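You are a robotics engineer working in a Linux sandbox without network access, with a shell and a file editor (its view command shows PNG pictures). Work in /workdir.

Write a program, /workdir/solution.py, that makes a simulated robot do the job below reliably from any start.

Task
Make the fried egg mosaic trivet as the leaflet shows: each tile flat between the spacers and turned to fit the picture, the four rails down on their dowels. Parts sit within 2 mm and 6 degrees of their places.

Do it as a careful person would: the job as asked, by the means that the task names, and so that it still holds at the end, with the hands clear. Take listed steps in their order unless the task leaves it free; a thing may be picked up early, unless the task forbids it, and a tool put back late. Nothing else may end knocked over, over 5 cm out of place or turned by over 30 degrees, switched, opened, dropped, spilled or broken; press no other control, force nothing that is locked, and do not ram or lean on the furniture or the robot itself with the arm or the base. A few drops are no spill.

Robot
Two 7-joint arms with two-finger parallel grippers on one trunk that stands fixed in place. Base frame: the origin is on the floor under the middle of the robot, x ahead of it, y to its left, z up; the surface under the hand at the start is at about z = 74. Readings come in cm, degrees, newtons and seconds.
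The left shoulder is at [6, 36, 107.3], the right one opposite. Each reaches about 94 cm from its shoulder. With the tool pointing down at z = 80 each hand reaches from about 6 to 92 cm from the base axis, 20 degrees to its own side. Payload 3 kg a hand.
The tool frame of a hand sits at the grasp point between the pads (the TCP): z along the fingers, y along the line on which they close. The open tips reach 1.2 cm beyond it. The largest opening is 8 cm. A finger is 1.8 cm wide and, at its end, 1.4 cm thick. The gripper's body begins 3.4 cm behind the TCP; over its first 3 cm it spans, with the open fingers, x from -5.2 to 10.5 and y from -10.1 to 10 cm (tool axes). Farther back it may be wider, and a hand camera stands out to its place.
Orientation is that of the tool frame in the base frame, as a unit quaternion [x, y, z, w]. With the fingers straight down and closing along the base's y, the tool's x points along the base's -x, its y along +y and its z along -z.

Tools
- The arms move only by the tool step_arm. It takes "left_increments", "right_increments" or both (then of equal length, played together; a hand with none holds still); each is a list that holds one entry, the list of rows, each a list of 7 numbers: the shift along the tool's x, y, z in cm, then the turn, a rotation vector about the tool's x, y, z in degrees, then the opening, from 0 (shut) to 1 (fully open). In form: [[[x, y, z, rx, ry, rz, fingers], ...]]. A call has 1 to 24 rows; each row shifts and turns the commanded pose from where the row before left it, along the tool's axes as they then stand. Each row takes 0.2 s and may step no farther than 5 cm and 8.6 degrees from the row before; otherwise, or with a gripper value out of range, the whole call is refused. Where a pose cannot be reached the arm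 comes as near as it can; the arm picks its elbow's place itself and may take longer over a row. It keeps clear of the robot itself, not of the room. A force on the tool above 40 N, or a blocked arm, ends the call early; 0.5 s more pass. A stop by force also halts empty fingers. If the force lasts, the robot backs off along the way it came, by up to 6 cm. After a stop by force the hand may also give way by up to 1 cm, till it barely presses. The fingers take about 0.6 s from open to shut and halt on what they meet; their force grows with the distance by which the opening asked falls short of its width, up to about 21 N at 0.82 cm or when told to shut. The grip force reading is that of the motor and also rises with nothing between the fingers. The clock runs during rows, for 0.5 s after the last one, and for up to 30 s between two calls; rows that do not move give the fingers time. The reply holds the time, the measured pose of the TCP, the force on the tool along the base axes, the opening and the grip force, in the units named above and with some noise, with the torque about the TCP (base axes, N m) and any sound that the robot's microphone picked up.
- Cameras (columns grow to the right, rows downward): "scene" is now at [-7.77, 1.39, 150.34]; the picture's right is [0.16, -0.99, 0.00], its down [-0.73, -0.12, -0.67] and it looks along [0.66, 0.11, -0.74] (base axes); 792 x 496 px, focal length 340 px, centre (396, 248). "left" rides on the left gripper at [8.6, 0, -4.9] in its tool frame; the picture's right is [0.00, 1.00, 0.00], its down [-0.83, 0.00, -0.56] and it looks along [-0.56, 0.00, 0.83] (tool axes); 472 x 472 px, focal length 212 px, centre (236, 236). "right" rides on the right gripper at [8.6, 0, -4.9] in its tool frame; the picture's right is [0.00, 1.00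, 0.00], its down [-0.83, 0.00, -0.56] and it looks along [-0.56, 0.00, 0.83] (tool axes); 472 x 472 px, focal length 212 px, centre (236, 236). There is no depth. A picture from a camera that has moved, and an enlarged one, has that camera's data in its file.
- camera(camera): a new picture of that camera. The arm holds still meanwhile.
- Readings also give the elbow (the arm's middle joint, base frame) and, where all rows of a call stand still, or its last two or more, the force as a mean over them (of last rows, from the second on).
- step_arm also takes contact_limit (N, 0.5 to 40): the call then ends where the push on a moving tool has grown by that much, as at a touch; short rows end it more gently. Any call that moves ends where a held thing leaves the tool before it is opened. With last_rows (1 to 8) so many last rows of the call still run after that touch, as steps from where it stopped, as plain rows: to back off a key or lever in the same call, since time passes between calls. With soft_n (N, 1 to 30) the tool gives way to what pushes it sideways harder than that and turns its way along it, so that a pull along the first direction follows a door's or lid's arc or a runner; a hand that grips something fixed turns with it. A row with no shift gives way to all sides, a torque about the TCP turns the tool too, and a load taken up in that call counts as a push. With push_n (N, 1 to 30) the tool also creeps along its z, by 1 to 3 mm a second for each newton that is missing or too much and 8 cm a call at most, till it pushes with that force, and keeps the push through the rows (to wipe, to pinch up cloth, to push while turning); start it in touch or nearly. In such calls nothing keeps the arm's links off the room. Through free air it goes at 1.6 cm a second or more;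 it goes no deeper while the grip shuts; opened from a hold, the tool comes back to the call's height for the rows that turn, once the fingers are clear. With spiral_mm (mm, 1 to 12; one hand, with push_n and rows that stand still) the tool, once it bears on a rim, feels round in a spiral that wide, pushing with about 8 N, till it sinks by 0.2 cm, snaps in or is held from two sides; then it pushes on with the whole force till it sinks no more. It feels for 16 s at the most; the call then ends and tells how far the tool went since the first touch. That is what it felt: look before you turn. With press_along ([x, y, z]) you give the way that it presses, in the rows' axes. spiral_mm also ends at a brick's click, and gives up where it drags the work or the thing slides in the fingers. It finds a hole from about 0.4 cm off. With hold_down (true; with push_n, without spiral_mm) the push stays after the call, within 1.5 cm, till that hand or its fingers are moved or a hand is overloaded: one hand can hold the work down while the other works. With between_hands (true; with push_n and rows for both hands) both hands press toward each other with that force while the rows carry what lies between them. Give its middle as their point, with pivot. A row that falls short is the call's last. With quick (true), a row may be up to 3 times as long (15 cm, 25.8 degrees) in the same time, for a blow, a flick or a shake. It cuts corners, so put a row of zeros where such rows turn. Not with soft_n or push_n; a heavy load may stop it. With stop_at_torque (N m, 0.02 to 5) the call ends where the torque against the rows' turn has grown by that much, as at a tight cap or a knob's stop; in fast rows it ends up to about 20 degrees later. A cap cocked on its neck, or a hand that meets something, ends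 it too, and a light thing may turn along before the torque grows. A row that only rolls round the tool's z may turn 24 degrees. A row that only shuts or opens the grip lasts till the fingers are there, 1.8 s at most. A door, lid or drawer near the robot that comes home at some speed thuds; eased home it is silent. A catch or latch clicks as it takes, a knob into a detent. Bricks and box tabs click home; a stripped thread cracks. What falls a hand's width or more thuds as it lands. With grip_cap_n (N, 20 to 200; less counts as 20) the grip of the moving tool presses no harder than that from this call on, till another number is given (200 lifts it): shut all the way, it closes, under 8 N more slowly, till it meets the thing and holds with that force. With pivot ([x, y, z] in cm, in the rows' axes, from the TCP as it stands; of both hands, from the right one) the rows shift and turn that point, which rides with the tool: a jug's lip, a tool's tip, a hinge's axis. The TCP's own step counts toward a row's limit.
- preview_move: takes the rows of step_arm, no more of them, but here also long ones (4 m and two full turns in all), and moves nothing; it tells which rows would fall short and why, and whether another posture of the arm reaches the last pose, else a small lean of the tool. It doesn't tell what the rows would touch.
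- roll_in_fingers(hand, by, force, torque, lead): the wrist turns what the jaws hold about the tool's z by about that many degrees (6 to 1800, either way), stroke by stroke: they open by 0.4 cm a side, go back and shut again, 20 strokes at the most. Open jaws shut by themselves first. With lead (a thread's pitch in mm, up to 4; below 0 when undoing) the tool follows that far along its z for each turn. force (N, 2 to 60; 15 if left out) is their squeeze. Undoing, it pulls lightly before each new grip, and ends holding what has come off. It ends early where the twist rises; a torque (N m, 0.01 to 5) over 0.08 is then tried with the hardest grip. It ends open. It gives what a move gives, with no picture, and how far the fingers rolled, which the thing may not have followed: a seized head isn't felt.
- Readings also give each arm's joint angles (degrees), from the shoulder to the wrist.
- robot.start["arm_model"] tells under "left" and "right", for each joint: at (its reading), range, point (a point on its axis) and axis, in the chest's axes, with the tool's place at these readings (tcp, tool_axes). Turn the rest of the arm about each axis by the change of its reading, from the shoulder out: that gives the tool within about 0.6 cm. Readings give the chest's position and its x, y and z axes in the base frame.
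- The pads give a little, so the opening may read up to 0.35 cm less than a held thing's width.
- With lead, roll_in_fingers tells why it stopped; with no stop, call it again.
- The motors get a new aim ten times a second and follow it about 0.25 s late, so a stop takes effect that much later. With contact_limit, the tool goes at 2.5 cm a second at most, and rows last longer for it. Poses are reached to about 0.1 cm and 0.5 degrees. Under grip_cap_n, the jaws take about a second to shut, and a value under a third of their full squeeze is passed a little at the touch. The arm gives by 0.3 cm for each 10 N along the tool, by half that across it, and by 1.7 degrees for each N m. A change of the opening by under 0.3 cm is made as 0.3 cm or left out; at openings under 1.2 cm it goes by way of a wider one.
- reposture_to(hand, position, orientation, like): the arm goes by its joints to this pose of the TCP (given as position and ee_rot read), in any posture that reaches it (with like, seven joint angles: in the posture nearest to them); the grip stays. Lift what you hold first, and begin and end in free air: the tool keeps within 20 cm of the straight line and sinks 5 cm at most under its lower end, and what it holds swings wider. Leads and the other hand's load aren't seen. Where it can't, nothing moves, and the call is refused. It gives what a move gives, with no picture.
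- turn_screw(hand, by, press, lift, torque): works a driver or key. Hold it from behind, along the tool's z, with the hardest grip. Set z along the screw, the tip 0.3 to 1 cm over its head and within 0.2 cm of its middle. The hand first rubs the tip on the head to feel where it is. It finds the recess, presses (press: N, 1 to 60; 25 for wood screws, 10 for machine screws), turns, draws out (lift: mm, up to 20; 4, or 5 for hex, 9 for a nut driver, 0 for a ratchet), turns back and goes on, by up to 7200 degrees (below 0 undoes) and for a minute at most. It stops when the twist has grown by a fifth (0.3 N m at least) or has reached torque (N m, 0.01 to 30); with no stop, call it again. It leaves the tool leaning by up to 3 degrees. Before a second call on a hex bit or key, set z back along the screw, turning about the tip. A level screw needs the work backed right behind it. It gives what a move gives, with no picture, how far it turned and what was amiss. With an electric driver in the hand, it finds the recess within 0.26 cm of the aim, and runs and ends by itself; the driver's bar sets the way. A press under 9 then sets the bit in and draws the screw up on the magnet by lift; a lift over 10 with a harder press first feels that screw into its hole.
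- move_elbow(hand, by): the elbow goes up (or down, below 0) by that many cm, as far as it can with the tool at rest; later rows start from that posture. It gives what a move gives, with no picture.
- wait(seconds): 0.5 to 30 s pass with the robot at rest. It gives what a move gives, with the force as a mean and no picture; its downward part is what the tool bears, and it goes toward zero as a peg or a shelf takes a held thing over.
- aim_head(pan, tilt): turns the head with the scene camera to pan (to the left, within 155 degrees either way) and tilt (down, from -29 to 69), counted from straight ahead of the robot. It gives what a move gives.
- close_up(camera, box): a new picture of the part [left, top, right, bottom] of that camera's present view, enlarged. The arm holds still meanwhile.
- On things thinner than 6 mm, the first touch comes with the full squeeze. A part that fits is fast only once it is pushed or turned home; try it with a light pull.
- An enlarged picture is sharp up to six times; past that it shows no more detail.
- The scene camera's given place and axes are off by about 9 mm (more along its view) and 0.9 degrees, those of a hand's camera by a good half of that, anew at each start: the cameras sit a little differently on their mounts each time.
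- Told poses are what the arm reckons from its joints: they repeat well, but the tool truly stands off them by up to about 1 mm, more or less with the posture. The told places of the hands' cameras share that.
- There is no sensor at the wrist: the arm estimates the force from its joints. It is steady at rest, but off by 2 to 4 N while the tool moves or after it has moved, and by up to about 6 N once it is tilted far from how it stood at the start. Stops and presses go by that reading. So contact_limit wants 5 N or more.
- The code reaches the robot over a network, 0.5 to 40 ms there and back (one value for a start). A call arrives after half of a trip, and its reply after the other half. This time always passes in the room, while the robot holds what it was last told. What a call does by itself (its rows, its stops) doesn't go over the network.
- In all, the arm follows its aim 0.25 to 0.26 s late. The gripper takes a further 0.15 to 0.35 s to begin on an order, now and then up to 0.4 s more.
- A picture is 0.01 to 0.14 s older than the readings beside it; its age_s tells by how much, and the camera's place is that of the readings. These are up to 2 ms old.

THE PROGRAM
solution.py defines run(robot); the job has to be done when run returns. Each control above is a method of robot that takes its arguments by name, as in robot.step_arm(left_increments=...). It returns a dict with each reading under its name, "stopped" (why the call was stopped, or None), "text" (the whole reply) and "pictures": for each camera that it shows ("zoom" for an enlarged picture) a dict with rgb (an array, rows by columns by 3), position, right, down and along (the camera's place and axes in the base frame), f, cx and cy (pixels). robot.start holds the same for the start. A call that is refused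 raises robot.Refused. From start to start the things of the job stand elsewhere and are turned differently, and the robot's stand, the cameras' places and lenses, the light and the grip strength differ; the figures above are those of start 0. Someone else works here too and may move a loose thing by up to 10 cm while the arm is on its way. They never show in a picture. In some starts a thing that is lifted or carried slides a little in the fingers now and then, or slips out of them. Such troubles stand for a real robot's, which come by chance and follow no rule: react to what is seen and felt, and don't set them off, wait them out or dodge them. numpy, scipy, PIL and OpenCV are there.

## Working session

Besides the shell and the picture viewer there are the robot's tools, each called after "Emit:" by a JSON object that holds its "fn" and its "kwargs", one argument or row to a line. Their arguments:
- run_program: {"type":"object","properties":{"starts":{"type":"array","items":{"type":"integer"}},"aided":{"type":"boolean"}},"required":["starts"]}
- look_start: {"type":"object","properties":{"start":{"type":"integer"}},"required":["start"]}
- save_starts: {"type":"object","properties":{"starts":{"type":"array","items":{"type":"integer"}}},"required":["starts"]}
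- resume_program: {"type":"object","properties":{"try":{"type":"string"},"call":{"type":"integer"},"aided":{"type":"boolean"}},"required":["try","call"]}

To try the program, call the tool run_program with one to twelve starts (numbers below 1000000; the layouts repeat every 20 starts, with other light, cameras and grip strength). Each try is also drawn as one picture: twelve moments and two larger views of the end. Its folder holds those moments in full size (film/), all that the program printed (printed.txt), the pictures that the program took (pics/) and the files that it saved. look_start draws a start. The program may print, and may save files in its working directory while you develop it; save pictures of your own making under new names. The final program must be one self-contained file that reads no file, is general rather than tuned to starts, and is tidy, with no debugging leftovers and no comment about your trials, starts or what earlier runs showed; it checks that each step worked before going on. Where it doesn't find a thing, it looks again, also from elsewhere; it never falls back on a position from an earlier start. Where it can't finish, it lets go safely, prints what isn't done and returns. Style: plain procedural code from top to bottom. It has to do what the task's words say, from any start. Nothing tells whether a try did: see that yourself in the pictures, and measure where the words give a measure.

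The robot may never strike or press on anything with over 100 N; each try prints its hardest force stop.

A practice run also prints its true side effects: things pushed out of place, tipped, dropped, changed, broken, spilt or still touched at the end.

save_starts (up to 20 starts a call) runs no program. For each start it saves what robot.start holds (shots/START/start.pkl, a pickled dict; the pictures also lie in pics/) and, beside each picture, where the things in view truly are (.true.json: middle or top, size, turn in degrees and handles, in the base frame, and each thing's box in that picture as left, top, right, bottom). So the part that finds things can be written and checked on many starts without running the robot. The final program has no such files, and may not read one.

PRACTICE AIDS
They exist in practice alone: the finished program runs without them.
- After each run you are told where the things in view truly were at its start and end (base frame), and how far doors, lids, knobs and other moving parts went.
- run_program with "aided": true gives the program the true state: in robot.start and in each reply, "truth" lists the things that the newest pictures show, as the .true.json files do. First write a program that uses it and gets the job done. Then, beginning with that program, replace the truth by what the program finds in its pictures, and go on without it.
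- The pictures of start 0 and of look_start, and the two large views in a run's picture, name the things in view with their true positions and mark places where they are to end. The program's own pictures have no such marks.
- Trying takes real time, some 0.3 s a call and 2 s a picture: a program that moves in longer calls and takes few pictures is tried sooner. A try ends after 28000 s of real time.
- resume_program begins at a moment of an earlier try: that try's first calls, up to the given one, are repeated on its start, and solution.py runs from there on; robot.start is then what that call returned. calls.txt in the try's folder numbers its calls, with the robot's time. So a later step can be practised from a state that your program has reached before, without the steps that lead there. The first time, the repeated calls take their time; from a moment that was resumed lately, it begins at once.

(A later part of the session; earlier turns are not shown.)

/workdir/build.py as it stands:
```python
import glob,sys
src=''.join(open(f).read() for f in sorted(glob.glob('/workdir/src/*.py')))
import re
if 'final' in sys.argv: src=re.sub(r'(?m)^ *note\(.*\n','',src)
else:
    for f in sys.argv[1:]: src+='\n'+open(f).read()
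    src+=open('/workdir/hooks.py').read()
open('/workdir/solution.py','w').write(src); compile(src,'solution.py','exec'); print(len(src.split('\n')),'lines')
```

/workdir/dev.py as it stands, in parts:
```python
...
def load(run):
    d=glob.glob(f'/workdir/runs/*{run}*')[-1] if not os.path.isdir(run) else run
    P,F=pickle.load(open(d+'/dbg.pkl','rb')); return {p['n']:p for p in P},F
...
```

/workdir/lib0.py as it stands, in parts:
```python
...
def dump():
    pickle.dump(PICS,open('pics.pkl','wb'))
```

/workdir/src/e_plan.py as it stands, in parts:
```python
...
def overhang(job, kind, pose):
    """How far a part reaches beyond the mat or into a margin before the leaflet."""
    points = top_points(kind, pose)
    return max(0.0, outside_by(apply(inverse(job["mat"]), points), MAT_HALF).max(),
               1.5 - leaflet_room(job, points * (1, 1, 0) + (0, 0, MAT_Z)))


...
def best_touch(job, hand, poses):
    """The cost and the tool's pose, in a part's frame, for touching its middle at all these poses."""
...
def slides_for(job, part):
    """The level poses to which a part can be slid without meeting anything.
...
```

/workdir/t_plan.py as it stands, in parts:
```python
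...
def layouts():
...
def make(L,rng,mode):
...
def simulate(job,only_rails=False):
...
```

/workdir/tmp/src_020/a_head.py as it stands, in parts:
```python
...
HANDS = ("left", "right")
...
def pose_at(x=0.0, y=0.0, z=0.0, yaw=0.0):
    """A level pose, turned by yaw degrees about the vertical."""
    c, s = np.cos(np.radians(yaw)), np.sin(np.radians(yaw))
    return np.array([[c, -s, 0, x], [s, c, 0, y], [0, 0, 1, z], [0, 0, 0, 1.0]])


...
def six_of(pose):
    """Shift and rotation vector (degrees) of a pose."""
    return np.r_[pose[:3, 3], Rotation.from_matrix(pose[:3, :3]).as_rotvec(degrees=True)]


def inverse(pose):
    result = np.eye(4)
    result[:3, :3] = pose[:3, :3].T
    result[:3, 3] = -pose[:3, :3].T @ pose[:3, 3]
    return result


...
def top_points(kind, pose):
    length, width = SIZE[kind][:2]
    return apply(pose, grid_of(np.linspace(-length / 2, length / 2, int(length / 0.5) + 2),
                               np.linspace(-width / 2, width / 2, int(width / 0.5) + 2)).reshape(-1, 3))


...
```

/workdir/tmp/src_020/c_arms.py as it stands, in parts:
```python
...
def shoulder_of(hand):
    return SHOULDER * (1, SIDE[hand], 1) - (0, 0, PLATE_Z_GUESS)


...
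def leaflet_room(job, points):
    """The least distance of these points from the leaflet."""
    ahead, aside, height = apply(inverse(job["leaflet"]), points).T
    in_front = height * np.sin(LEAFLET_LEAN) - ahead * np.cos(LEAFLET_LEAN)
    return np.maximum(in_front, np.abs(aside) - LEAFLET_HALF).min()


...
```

Emit:
{"fn": "resume_program", "kwargs": {
  "try": "020_start19",
  "call": 425
}}

```text
start 19: the program ran to its end; ended at 628 s after 35 calls; force stops 0; side effects: none; picture: runs/021_start19/film.png
truly, at the start (base frame, cm): trivet base middle [57.7, 12.8, 75.9], turned -87.0 degrees; yolk tile middle [43.0, 35.0, 75.2], turned -87.0 degrees; edge tile middle [58.4, 28.3, 75.2], turned -180.0 degrees; edge tile middle [52.5, -3.0, 75.2], turned -91.0 degrees; corner tile middle [60.0, -2.6, 75.2], turned 7.0 degrees; frame rail middle [42.7, 12.0, 75.4], turned -87.0 degrees; yolk tile middle [50.5, 35.4, 75.2], turned -88.0 degrees; edge tile middle [67.1, -8.9, 75.2], turned -45.0 degrees; edge tile middle [58.0, 35.8, 75.2], turned 4.0 degrees; corner tile middle [60.4, -10.1, 75.2], turned 8.0 degrees; frame rail middle [70.9, 13.5, 75.4], turned -87.0 degrees; yolk tile middle [50.9, 27.9, 75.2], turned 89.0 degrees; edge tile middle [46.9, -11.1, 75.2], turned 107.0 degrees; edge tile middle [45.0, -3.4, 75.2], turned -3.0 degrees; corner tile middle [52.9, -10.5, 75.2], turned 2.0 degrees; frame rail middle [54.0, 44.1, 75.4], turned 3.0 degrees
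truly, at the end (base frame, cm): trivet base middle [58.4, 15.7, 75.9], turned -87.0 degrees; yolk tile middle [56.5, 13.7, 76.4], turned -177.0 degrees; edge tile middle [64.3, 18.1, 76.4], turned -87.0 degrees; edge tile middle [52.6, 13.4, 76.4], turned 93.0 degrees; corner tile middle [52.8, 9.4, 76.4], turned -177.0 degrees; frame rail middle [49.5, 14.4, 76.6], turned -86.0 degrees; yolk tile middle [60.3, 17.9, 76.4], turned 4.0 degrees; edge tile middle [56.8, 9.7, 76.4], turned -176.0 degrees; edge tile middle [56.1, 21.7, 76.4], turned 4.0 degrees; corner tile middle [64.1, 22.1, 76.4], turned 3.0 degrees; frame rail middle [57.0, 24.7, 76.6], turned -177.0 degrees; yolk tile middle [60.6, 13.9, 76.4], turned -87.0 degrees; edge tile middle [60.8, 9.9, 76.4], turned -177.0 degrees; edge tile middle [52.3, 17.4, 76.4], turned 94.0 degrees; corner tile middle [64.8, 10.1, 76.4], turned -87.0 degrees; frame rail middle [67.4, 17.1, 76.6], turned -87.0 degrees
[]
```

```bash
cd /workdir && cut -c1-200 runs/021_start19/log.txt; cat tmp/tile.txt | cut -c1-150
```

```text
   0  566.4 plan_direct r=None
   0  566.4 plan_relay r=None
   0  566.4 plan_rescue r=None
   0  566.4 plan_clearing r=(left, [70.90 13.41 0.10 0.00 -0.01 92.67], [0.69 1.33], 4.46)
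   3  572.6 STOP why=in row 14 (left hand): the force on the tool changed by as much as  at=[70.94 13.45 77.36] F=[0.90 1.60 0.20] w=0.00
   4  581.1 slid z=0.08 F=[-1.50 -0.30 5.80]
  10  589.1 spot_stray centre=[71.59 14.74] r=[71.60 14.62 0.10 -4.29 -5.38 93.38] score=0.83 side=False truth=()
  11  589.1 plan_direct hand=left to=left rail part=[71.60 14.62] grip=[0.00 0.00 0.55 0.00 -0.00 180.00] cost=4.90
  13  592.8 sight_part r=[0.02 -0.03 -0.01 0.00 -0.04 -0.11]
  20  602.4 sight_held ok=(True, True) held=([0.13 -0.03 0.01 0.08 0.02 -0.01], 0.94) base=([-0.04 0.03 -0.01 -0.03 -0.09 0.01], 0.95)
  22  603.4 STOP why=in row 14 (left hand): the force on the tool changed by as much as  at=[57.00 24.70 78.14] F=[-0.30 3.00 2.00] w=1.45
  22  606.7 down kind=rail depth=0.71 left=0.30 miss=[-0.04 0.02 -0.30 0.00 -0.00 0.24]
  26  609.8 slot name=left rail off=[-0.07 -0.01 -0.11 -0.02 0.13 -0.08] share=0.85 face=1.00
  29  612.9 STOP why=in row 15 (left hand): the force on the tool changed by as much as  at=[57.21 24.68 78.55] F=[0.80 2.10 2.10] w=0.00
  29  616.5 pressed height=-0.02 touched=True
  35  627.9 end real=66.33
4 6 corner to [ 11.6 -12.3 108.6] ...........R(7)...R(6). FAIL far right corner tile 2s
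11 1 edge to [  -3.9  -13.6 -100.4] ...........C(2)......... 2s
14 0 edge to [ -16.    11.7 -102.2] ...............R(6)....C(11). 3s
14 1 yolk to [ -6.5  25.8 -85.9] ...............R(6)....C(11). 3s
14 2 edge to [-19.5 -13.3  -9.6] ...............R(6)....C(11). 3s
14 3 corner to [ 11.2 -16.3 163.6] ...............R(7)....C(11). 3s
14 4 edge to [-18.2 -16.5 -11.5] ...............R(6)....C(11). 3s
14 5 edge to [ 11.5 -30.9 -95.6] ...........R(5)....R(6)....C(11). 3s
14 6 edge to [-16.3 -24.9 172.2] ...............R(6)....C(11). 3s
14 7 edge to [ 6.  12.9 93.3] ...............R(6)....C(11). 3s
1 of 144
```

View /workdir/runs/021_start19/film.png

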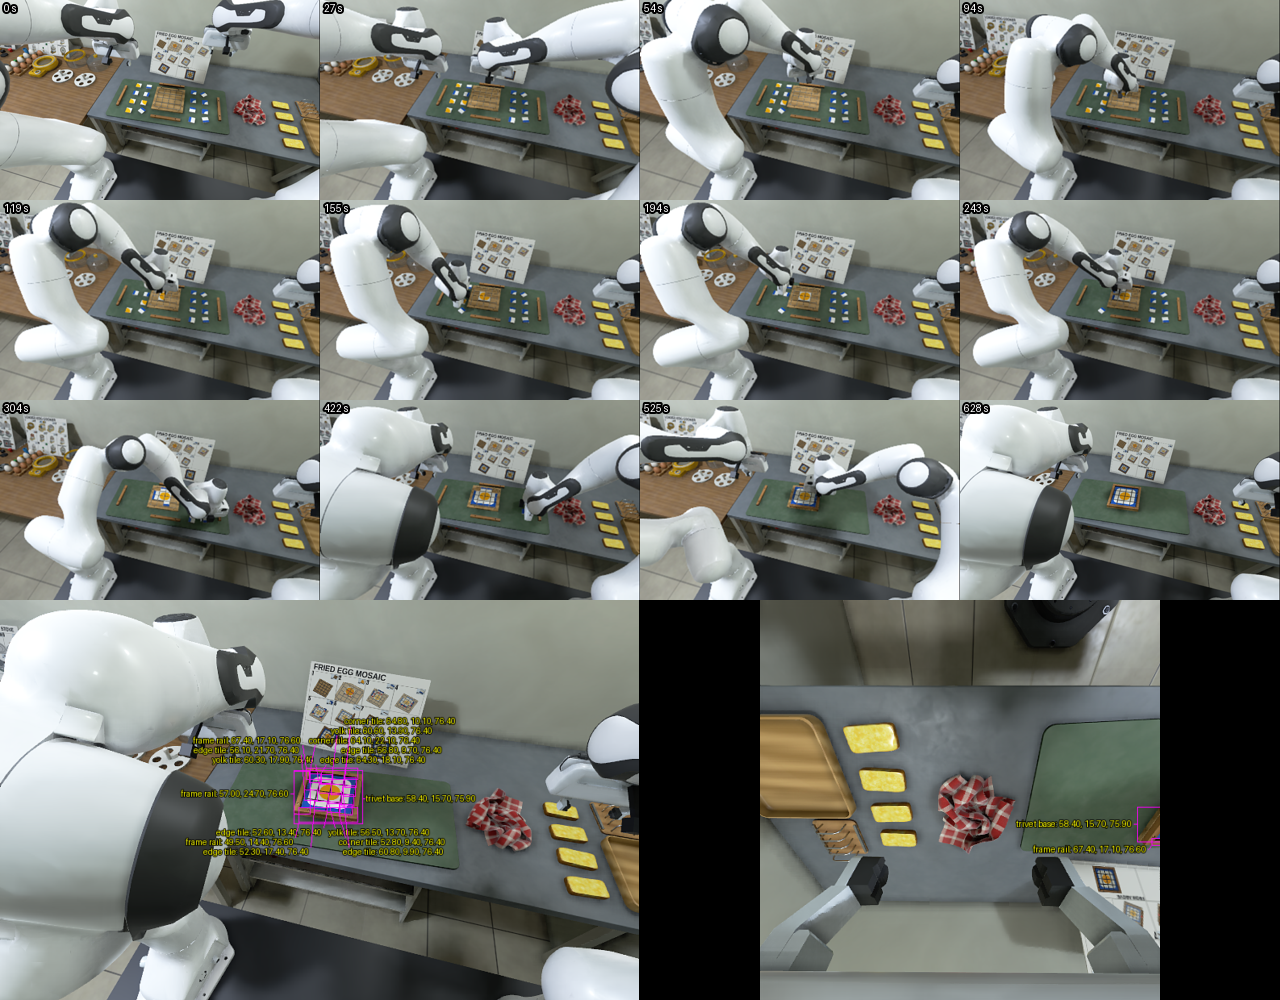

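```bash
cd /workdir && grep -E "plan_(relay|clearing)|get_ready|rail" runs/018_start14/log.txt | cut -c1-200 | tail -24; cat > t_f3.py <<'E'
from t_plan import *
for job in pickle.load(open(f'tmp/fails_tile.pkl','rb')):
    print(six_of(job['base']).round(1),six_of(job['leaflet']).round(1))
    for p in job['loose']: print(p['kind'],six_of(p['pose']).round(1),six_of(inverse(job['base'])@p['pose']).round(1), dev.overhang(job,p['kind'],p['pose']))
    part=[p for p in job['loose'] if p['kind']=='corner'][0]
    print(len(dev.slides_for(job,part)),[dev.best_touch(job,h,[part['pose']])[0] for h in HANDS])
E
python t_f3.py
```

```text
  30   47.8 get_ready r=True leaflet=[89.55 -6.01 -1.40 0.00 0.00 -10.00] kinds=cccceeeeeeeerrrryyyy
  45   76.5 plan_relay r=None
  45   76.5 plan_clearing r=(left, [64.00 15.18 0.72 -23.19 12.69 50.30], [1.00 1.12], 5.80)
 251  319.3 plan_relay hand=left to=[64.95 20.73 -0.30 0.00 0.00 44.66] part=[60.77 15.67] grip=[-0.00 -0.43 0.79 15.69 15.69 -89.00] cost=8.74
 462  593.9 plan_relay hand=right to=[60.80 -11.23 -0.30 0.00 0.00 44.71] part=[64.55 -5.77] grip=[-0.27 0.00 0.79 0.00 20.00 0.00] cost=10.85
 513  655.4 plan_relay hand=right to=[60.84 -11.16 -0.30 0.00 0.00 -0.31] part=[75.77 -9.87] grip=[0.00 0.00 0.55 0.00 -0.00 0.00] cost=4.80
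 545  702.7 plan_relay hand=left to=[56.76 -11.24 -0.30 0.00 0.00 -0.29] part=[64.98 -6.30] grip=[0.00 0.00 0.55 -0.00 -0.00 -90.00] cost=6.99
 581  745.8 plan_direct hand=left to=near rail part=[51.79 4.81] grip=[0.00 0.00 0.55 0.00 -0.00 180.00] cost=1.95
 596  763.3 plan_direct hand=left to=near rail part=[53.63 4.46] grip=[0.00 0.00 0.55 0.00 -0.00 180.00] cost=1.98
 607  779.6 down kind=rail depth=0.64 left=0.27 miss=[-0.01 0.02 -0.27 -0.00 -0.00 -0.08]
 611  782.7 slot name=near rail off=[0.02 -0.04 -0.03 -0.39 -0.16 -0.26] share=0.92 face=1.00
 618  795.2 plan_direct hand=right to=right rail part=[64.72 -26.67] grip=[0.00 0.00 0.55 0.00 -0.00 0.00] cost=2.29
 633  818.6 plan_direct hand=right to=right rail part=[66.01 -10.17] grip=[0.00 0.00 0.55 0.00 -0.00 0.00] cost=1.66
 650  848.6 plan_direct hand=left to=right rail part=[64.97 36.26] grip=[0.00 0.00 0.55 0.00 -0.00 0.00] cost=2.20
 661  866.4 down kind=rail depth=0.61 left=0.98 miss=[0.00 0.08 -0.98 -0.00 0.11 -0.18]
 666  872.5 slot name=right rail off=[-0.00 0.02 0.03 -0.05 0.68 -0.02] share=0.95 face=1.00
 676  891.9 plan_direct hand=right to=left rail part=[66.62 -8.09] grip=[-3.00 0.00 0.55 0.00 -0.00 0.00] cost=5.18
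 687  911.4 down kind=rail depth=0.64 left=0.94 miss=[-0.02 0.00 -0.94 -0.00 -0.00 0.11]
 692  917.4 slot name=left rail off=[0.13 -0.02 -0.14 -0.65 -0.39 -0.36] share=0.90 face=1.00
 699  930.5 plan_direct hand=left to=far rail part=[79.92 4.72] grip=[4.50 -0.00 0.55 0.00 -0.00 180.00] cost=9.66
 700  930.5 plan_relay hand=left to=[68.96 20.81 0.10 0.00 0.00 -0.26] part=[79.92 4.72] grip=[4.50 -0.00 0.15 0.00 -0.00 180.00] cost=12.46
 711  945.9 down kind=rail depth=0.79 left=1.11 miss=[-0.06 -0.03 -1.11 -0.16 -0.49 -0.28]
 716  954.0 slot name=far rail off=[0.00 -0.06 -0.08 -0.63 0.32 -0.10] share=0.93 face=1.00
[72.7 13.4  0.   0.   0.  -2.6] [95.4  8.7 -1.4  0.   0.   8. ]
rail [85.5 12.3  0.1  0.  -0.  86.9] [12.9 -0.5  0.1  0.  -0.  89.5] 0.0
corner [ 83.7   0.6  -0.3  -0.    0.  106. ] [ 11.6 -12.3  -0.3  -0.    0.  108.6] 0.0
rail [57.4 13.7  0.1  0.  -0.  87.1] [-15.2  -0.4   0.1   0.   -0.   89.7] 0.0
rail [ 72.   44.5   0.1   0.   -0.  177.2] [ -2.1  31.    0.1   0.   -0.  179.8] 0.0
rail [ 70.1 -18.2   0.1  -0.    0.   15.6] [ -1.2 -31.7   0.1  -0.    0.   18.2] 0.0
14 [np.float64(inf), np.float64(inf)]
```

```bash
cd /workdir && cat > t_syn.py <<'E'
from t_plan import *
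LL=layouts()
if len(sys.argv)<2:
  for s,L in sorted(LL.items()):
    far=max([p for p in L['loose'] if p['kind']=='rail'],key=lambda p:p['pose'][0,3])
    print(s,six_of(L['base'])[[0,1,5]].round(1),'leaflet',six_of(inverse(L['base'])@L['leaflet'])[[0,1,5]].round(1),'far',far['pose'][:2,3].round(1),'room',leaflet_room(L,top_points('rail',far['pose'])).round(1),'dist',np.round(min(np.hypot(*(far['pose'][:2,3]-shoulder_of(h)[:2])) for h in HANDS),1))
else:
  keys=sorted(LL); fails=[]; N=int(sys.argv[1])
  for k in range(N):
    rng=np.random.default_rng(k); A,B=[LL[keys[rng.integers(len(keys))]] for _ in range(2)]
    new=pose_at(rng.uniform(66,73),rng.uniform(-16,16),0,rng.uniform(-5,5)); M=new@inverse(A['base'])
    L=dict(base=new,loose=[dict(kind=p['kind'],pose=M@p['pose']) for p in A['loose']],leaflet=new@inverse(B['base'])@B['leaflet'])
    job,_=make(L,rng,''); out,ok=simulate(job,len(sys.argv)<3)
    if not ok: fails.append(job)
    if not ok or 'C' in out: print(k,six_of(new)[[0,1,5]].round(1),out,flush=True)
  print(len(fails),'of',N); pickle.dump(fails,open('tmp/fails_syn.pkl','wb'))
E
python t_syn.py; timeout 500 python t_syn.py 100
```

```text
0 [69.4  3.1 -0.8] leaflet [20.5 -6.6  9.8] far [82.5  2.7] room 4.1 dist 83.5
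2 [57.5  3.5 -0.5] leaflet [20.3 -6.7 -8.5] far [70.5  4.9] room 6.4 dist 71.6
3 [60.2 -3.2 -0.9] leaflet [21.1  5.8  7.9] far [74.3 -3.3] room 5.8 dist 75.7
4 [72.7 13.4 -2.6] leaflet [23.  -3.6 10.6] far [85.5 12.3] room 6.7 dist 82.9
5 [51.6 14.3 -2.2] leaflet [24.7  3.9  1.2] far [64.8 13.3] room 9.9 dist 63.0
6 [57.6 10.3  0.7] leaflet [20.   3.  -5.7] far [71.  10.7] room 4.8 dist 69.7
7 [58.7 14.2 -0.9] leaflet [21.  -2.7 -1.1] far [72.  14.3] room 6.6 dist 69.5
8 [57.   1.9  3.2] leaflet [24.4  5.6 -1.2] far [70.7  2.8] room 9.1 dist 72.8
9 [67.3  5.  -1.7] leaflet [19.8 -1.3  4.7] far [80.4  4.2] room 5.1 dist 80.9
11 [57.2 16.4  0.3] leaflet [ 23.9 -11.   -7.3] far [70.1 16.2] room 9.8 dist 67.0
12 [57.9 14.2 -3.5] leaflet [23.1  4.4  5.5] far [71.3 12.8] room 8.0 dist 69.3
13 [68.8 -0.4  2.8] leaflet [20.9  3.7 -5.8] far [81.8  0.1] room 5.8 dist 83.9
14 [67.5  5.  -0.4] leaflet [ 22.1 -10.9  -9.6] far [79.9  4.7] room 8.6 dist 80.3
15 [56.5  7.8 -0.8] leaflet [ 22.2 -11.1  12.8] far [69.6  8.5] room 3.7 dist 69.3
16 [56.8 -2.5 -0.9] leaflet [22.3 -6.5  0.9] far [71.5 -1.9] room 5.3 dist 73.8
17 [62.1 14.1 -2.1] leaflet [24.2 -0.1  8.1] far [75.5 13.3] room 8.3 dist 73.1
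18 [62.5 -3.7  1.4] leaflet [20.8 -3.9 -8.4] far [75.5 -3.3] room 6.1 dist 76.8
19 [57.4 12.8  3. ] leaflet [ 23.2  -1.5 -10. ] far [70.9 13.5] room 7.3 dist 68.7
5 [71.7  0.5 -2.1] ...C(32)d(22)
8 [72.9 -5.8  2.9] ...C(35)R(30)d(19)
44 [67.8 -3.   4.7] ...C(16)d(8)
59 [ 71.8 -12.3  -1.2] ...C(30)R(13).
76 [72.9  5.8  2.2] ...C(33)R(18)d(10)
78 [72.4  0.6  3.4] ...C(32)d(22)
82 [72.  -9.   4.8] ...C(20)R(16)d(9)
85 [69.3 -1.2 -0.2] ...C(19)d(12)
96 [71.1  1.5 -0.1] ...C(33)d(14)
0 of 100
```

```bash
cd /workdir && ls runs/021_start19 runs/021_start19/film | head -40; ls runs/021_start19/pics | tail -5
```

```text
runs/021_start19:
calls.txt
dbg.pkl
film
film.png
log.txt
pics
printed.txt
solution.py

runs/021_start19/film:
00_0s.png
01_27s.png
02_54s.png
03_94s.png
04_119s.png
05_155s.png
06_194s.png
07_243s.png
08_304s.png
09_422s.png
10_525s.png
11_628s.png
492_left.png
498_left.json
498_left.png
506_left.json
506_left.png
```

```bash
cd /workdir && python build.py final && awk 'length>105 {print FILENAME":"FNR": "length": "$0}' src/*.py | grep -v " note(" ; python - <<'E'
import ast,re
s=open('/workdir/solution.py').read(); t=ast.parse(s)
names=[n.name for n in t.body if isinstance(n,ast.FunctionDef)]+[x.id for n in t.body if isinstance(n,ast.Assign) for x in n.targets if isinstance(x,ast.Name)]
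print([n for n in names if len(re.findall(r'\b'+n+r'\b',s))<2])
for f in ast.walk(t):
    if isinstance(f,ast.FunctionDef):
        st={n.id for n in ast.walk(f) if isinstance(n,ast.Name) and isinstance(n.ctx,ast.Store)}|{a.arg for a in f.args.args}
        ld={n.id for n in ast.walk(f) if isinstance(n,ast.Name) and isinstance(n.ctx,ast.Load)}
        if st-ld-{'_'}: print(f.name,st-ld)
        sh=st&set(names)
        if sh: print('shadow',f.name,sh)
E
```

```text
1778 lines
src/a_head.py:53: 120: HAND_HULL = np.array([(x, y, z) for z in (-3.4, -7.0) for x, half in ((-5.2, 4), (-3.2, 10.1), (3.2, 10.1), (10.5, 2.5))
src/b_vision.py:153: 106:         return np.concatenate([((project(view, apply(pose, points))[0] - pixels) * normals).sum(1) / noise
src/b_vision.py:255: 126:     points = apply(pose, grid_of((-DOWEL_APART / 2, DOWEL_APART / 2), [0.0]) + grid_of([0.0], (0, -0.8, 0.8))[..., [1, 0, 2]])
src/b_vision.py:286: 108:     return {name: 0.5 * region / region.sum() - 0.3 * ring / ring.sum() for name, region in regions.items()}
src/b_vision.py:289: 120: TEMPLATES = {kind: {yaw: part_template(kind, yaw) for yaw in (range(0, 180, 4) if kind == "rail" else range(0, 360, 8))}
src/b_vision.py:300: 113:     return [pose_at(*plan["points"][top], turn[top]) for top in peaks(np.max(scores, 0), least, 0.9 / PLAN_STEP)]
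src/b_vision.py:335: 112:         errors = [six_of(inverse(pose) @ told @ offset @ seen) / (0.06, 0.06, 0.003 * told[2, 3], 0.2, 0.2, 0.2)
src/c_arms.py:67: 114:     return 3 * ramp(reach, 6, 1) + 3 * ramp(roll, 35, 8) + 6 * ramp(room, 2.0, 0.3) + setbacks_at(job, hand, tool)
src/c_arms.py:73: 106:     return apply(tool, grid_of((-FINGER_HALF_WIDTH, FINGER_HALF_WIDTH), (-half, half), TIP))[..., 2].min()
src/d_look.py:36: 118:         beside = [fit_base(view, pose @ pose_at(*step), filled_slots(job), (0.2, 0.2, 0.1, 0.3, 0.3, 0.5), (0.2, 0.1))
src/d_look.py:85: 111:     return any(outside_by(apply(inverse(one["pose"]), other["pose"][:3, 3]), SIZE[one["kind"]][:2] * share) < 0
src/d_look.py:125: 110:         plan = plan_view(view, centre, [half + SIZE[kind][0] / 2 + 1.5] * 2, MAT_Z + SIZE[kind][2], PLAN_STEP)
src/d_look.py:134: 119:         if not lies_on_mat(part) or not any(overlap(other, part, 0.7) for other in job["loose"] if lies_on_mat(other)):
src/d_look.py:144: 110:                                    (1, 1, 1, 3 if on_side else 15, 15, 10), (0.7, 0.5, 0.35, 0.25, 0.15, 0.1))
src/d_look.py:227: 108:     wanted = [slot for step in job["steps"] for slot in step if slot["kind"] == kind and not slot["filled"]]
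src/d_look.py:255: 115:         guesses = [] if tint is None else spot_bases(view_of(picture, PLATE_Z_GUESS, tint=tint), (62, 0), (38, 50))
src/d_look.py:267: 110:     stands = [(-4, 18, 24, 0), (-7, 2, 24, 0), (0, 0, 16, facing + 45 * side), (0, 0, 15, facing - 50 * side),
src/d_look.py:277: 120:     if not travel(job, hand, raised(above, 3)) or not shift(job, hand, raised(above, -1.2), 0.3, contact_limit=TOUCH_N):
src/d_look.py:317: 120:     arm["mount"], job["base"], _ = solve_mount([(raised(told, -height), seen) for told, seen in sightings], job["base"])
src/e_plan.py:18: 106:     for turn, offset, pitch, roll in product(range(0, 360, 180 if rail else 90), offsets, pitches, rolls):
src/e_plan.py:19: 106:         dip = (FINGER_HALF_WIDTH * abs(pitch) + (opening_for(kind) / 2 + FINGER_THICK) * abs(roll)) / 57.3
src/e_plan.py:126: 110:     for x, y, yaw in product((-14, -10, -6, -2, 2), (-26, -21, -16, -8, 0, 8, 16, 21, 26), range(0, 360, 45)):
src/e_plan.py:150: 113:             costs = [takes[n] + later + strain(job, hand, place @ firm[n][0]) + 0.05 * apart(place, part["pose"])
src/e_plan.py:162: 111:     for turn, offset, depth in product(range(0, 360, 180 if kind == "rail" else 90), offsets, (0.6, 0.3, 0.0)):
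src/e_plan.py:175: 106:     """The best way to lift a leaning part just as it leans and to let it tip flat on the mat, or None."""
src/e_plan.py:184: 115:                 cost = (takes[n] + strain(job, hand, place @ lean @ grips[n][0]) + 0.1 * apart(place, part["pose"])
src/e_plan.py:235: 106:             later = min(pick_costs(job, hand, part, grips, goal @ inverse(start)).min() for hand in HANDS)
src/f_work.py:41: 113:     if not (shift(job, hand, tool @ pose_at(z=-2.0)) and shift(job, hand, tool, 0.3, contact_limit=2 * TOUCH_N)):
src/f_work.py:99: 106:     places += sorted(free_places(job, part["kind"]), key=lambda place: apart(place, tool_pose(job, hand)))
src/f_work.py:260: 107:             is_within(inverse(job["base"] @ local) @ part["pose"], 0.7, 12, 18) for local in ways_in(slot))
src/f_work.py:268: 109:     job["loose"] = [part for part in job["loose"] if part["kind"] != kind or apart(part["pose"], pose) > 1.4]
['run']
shadow pose_of {'shift'}
shadow base_edges {'line'}
shadow find_edges {'shift', 'line'}
shadow spot_leaflet {'line'}
shadow plan_direct {'take'}
```

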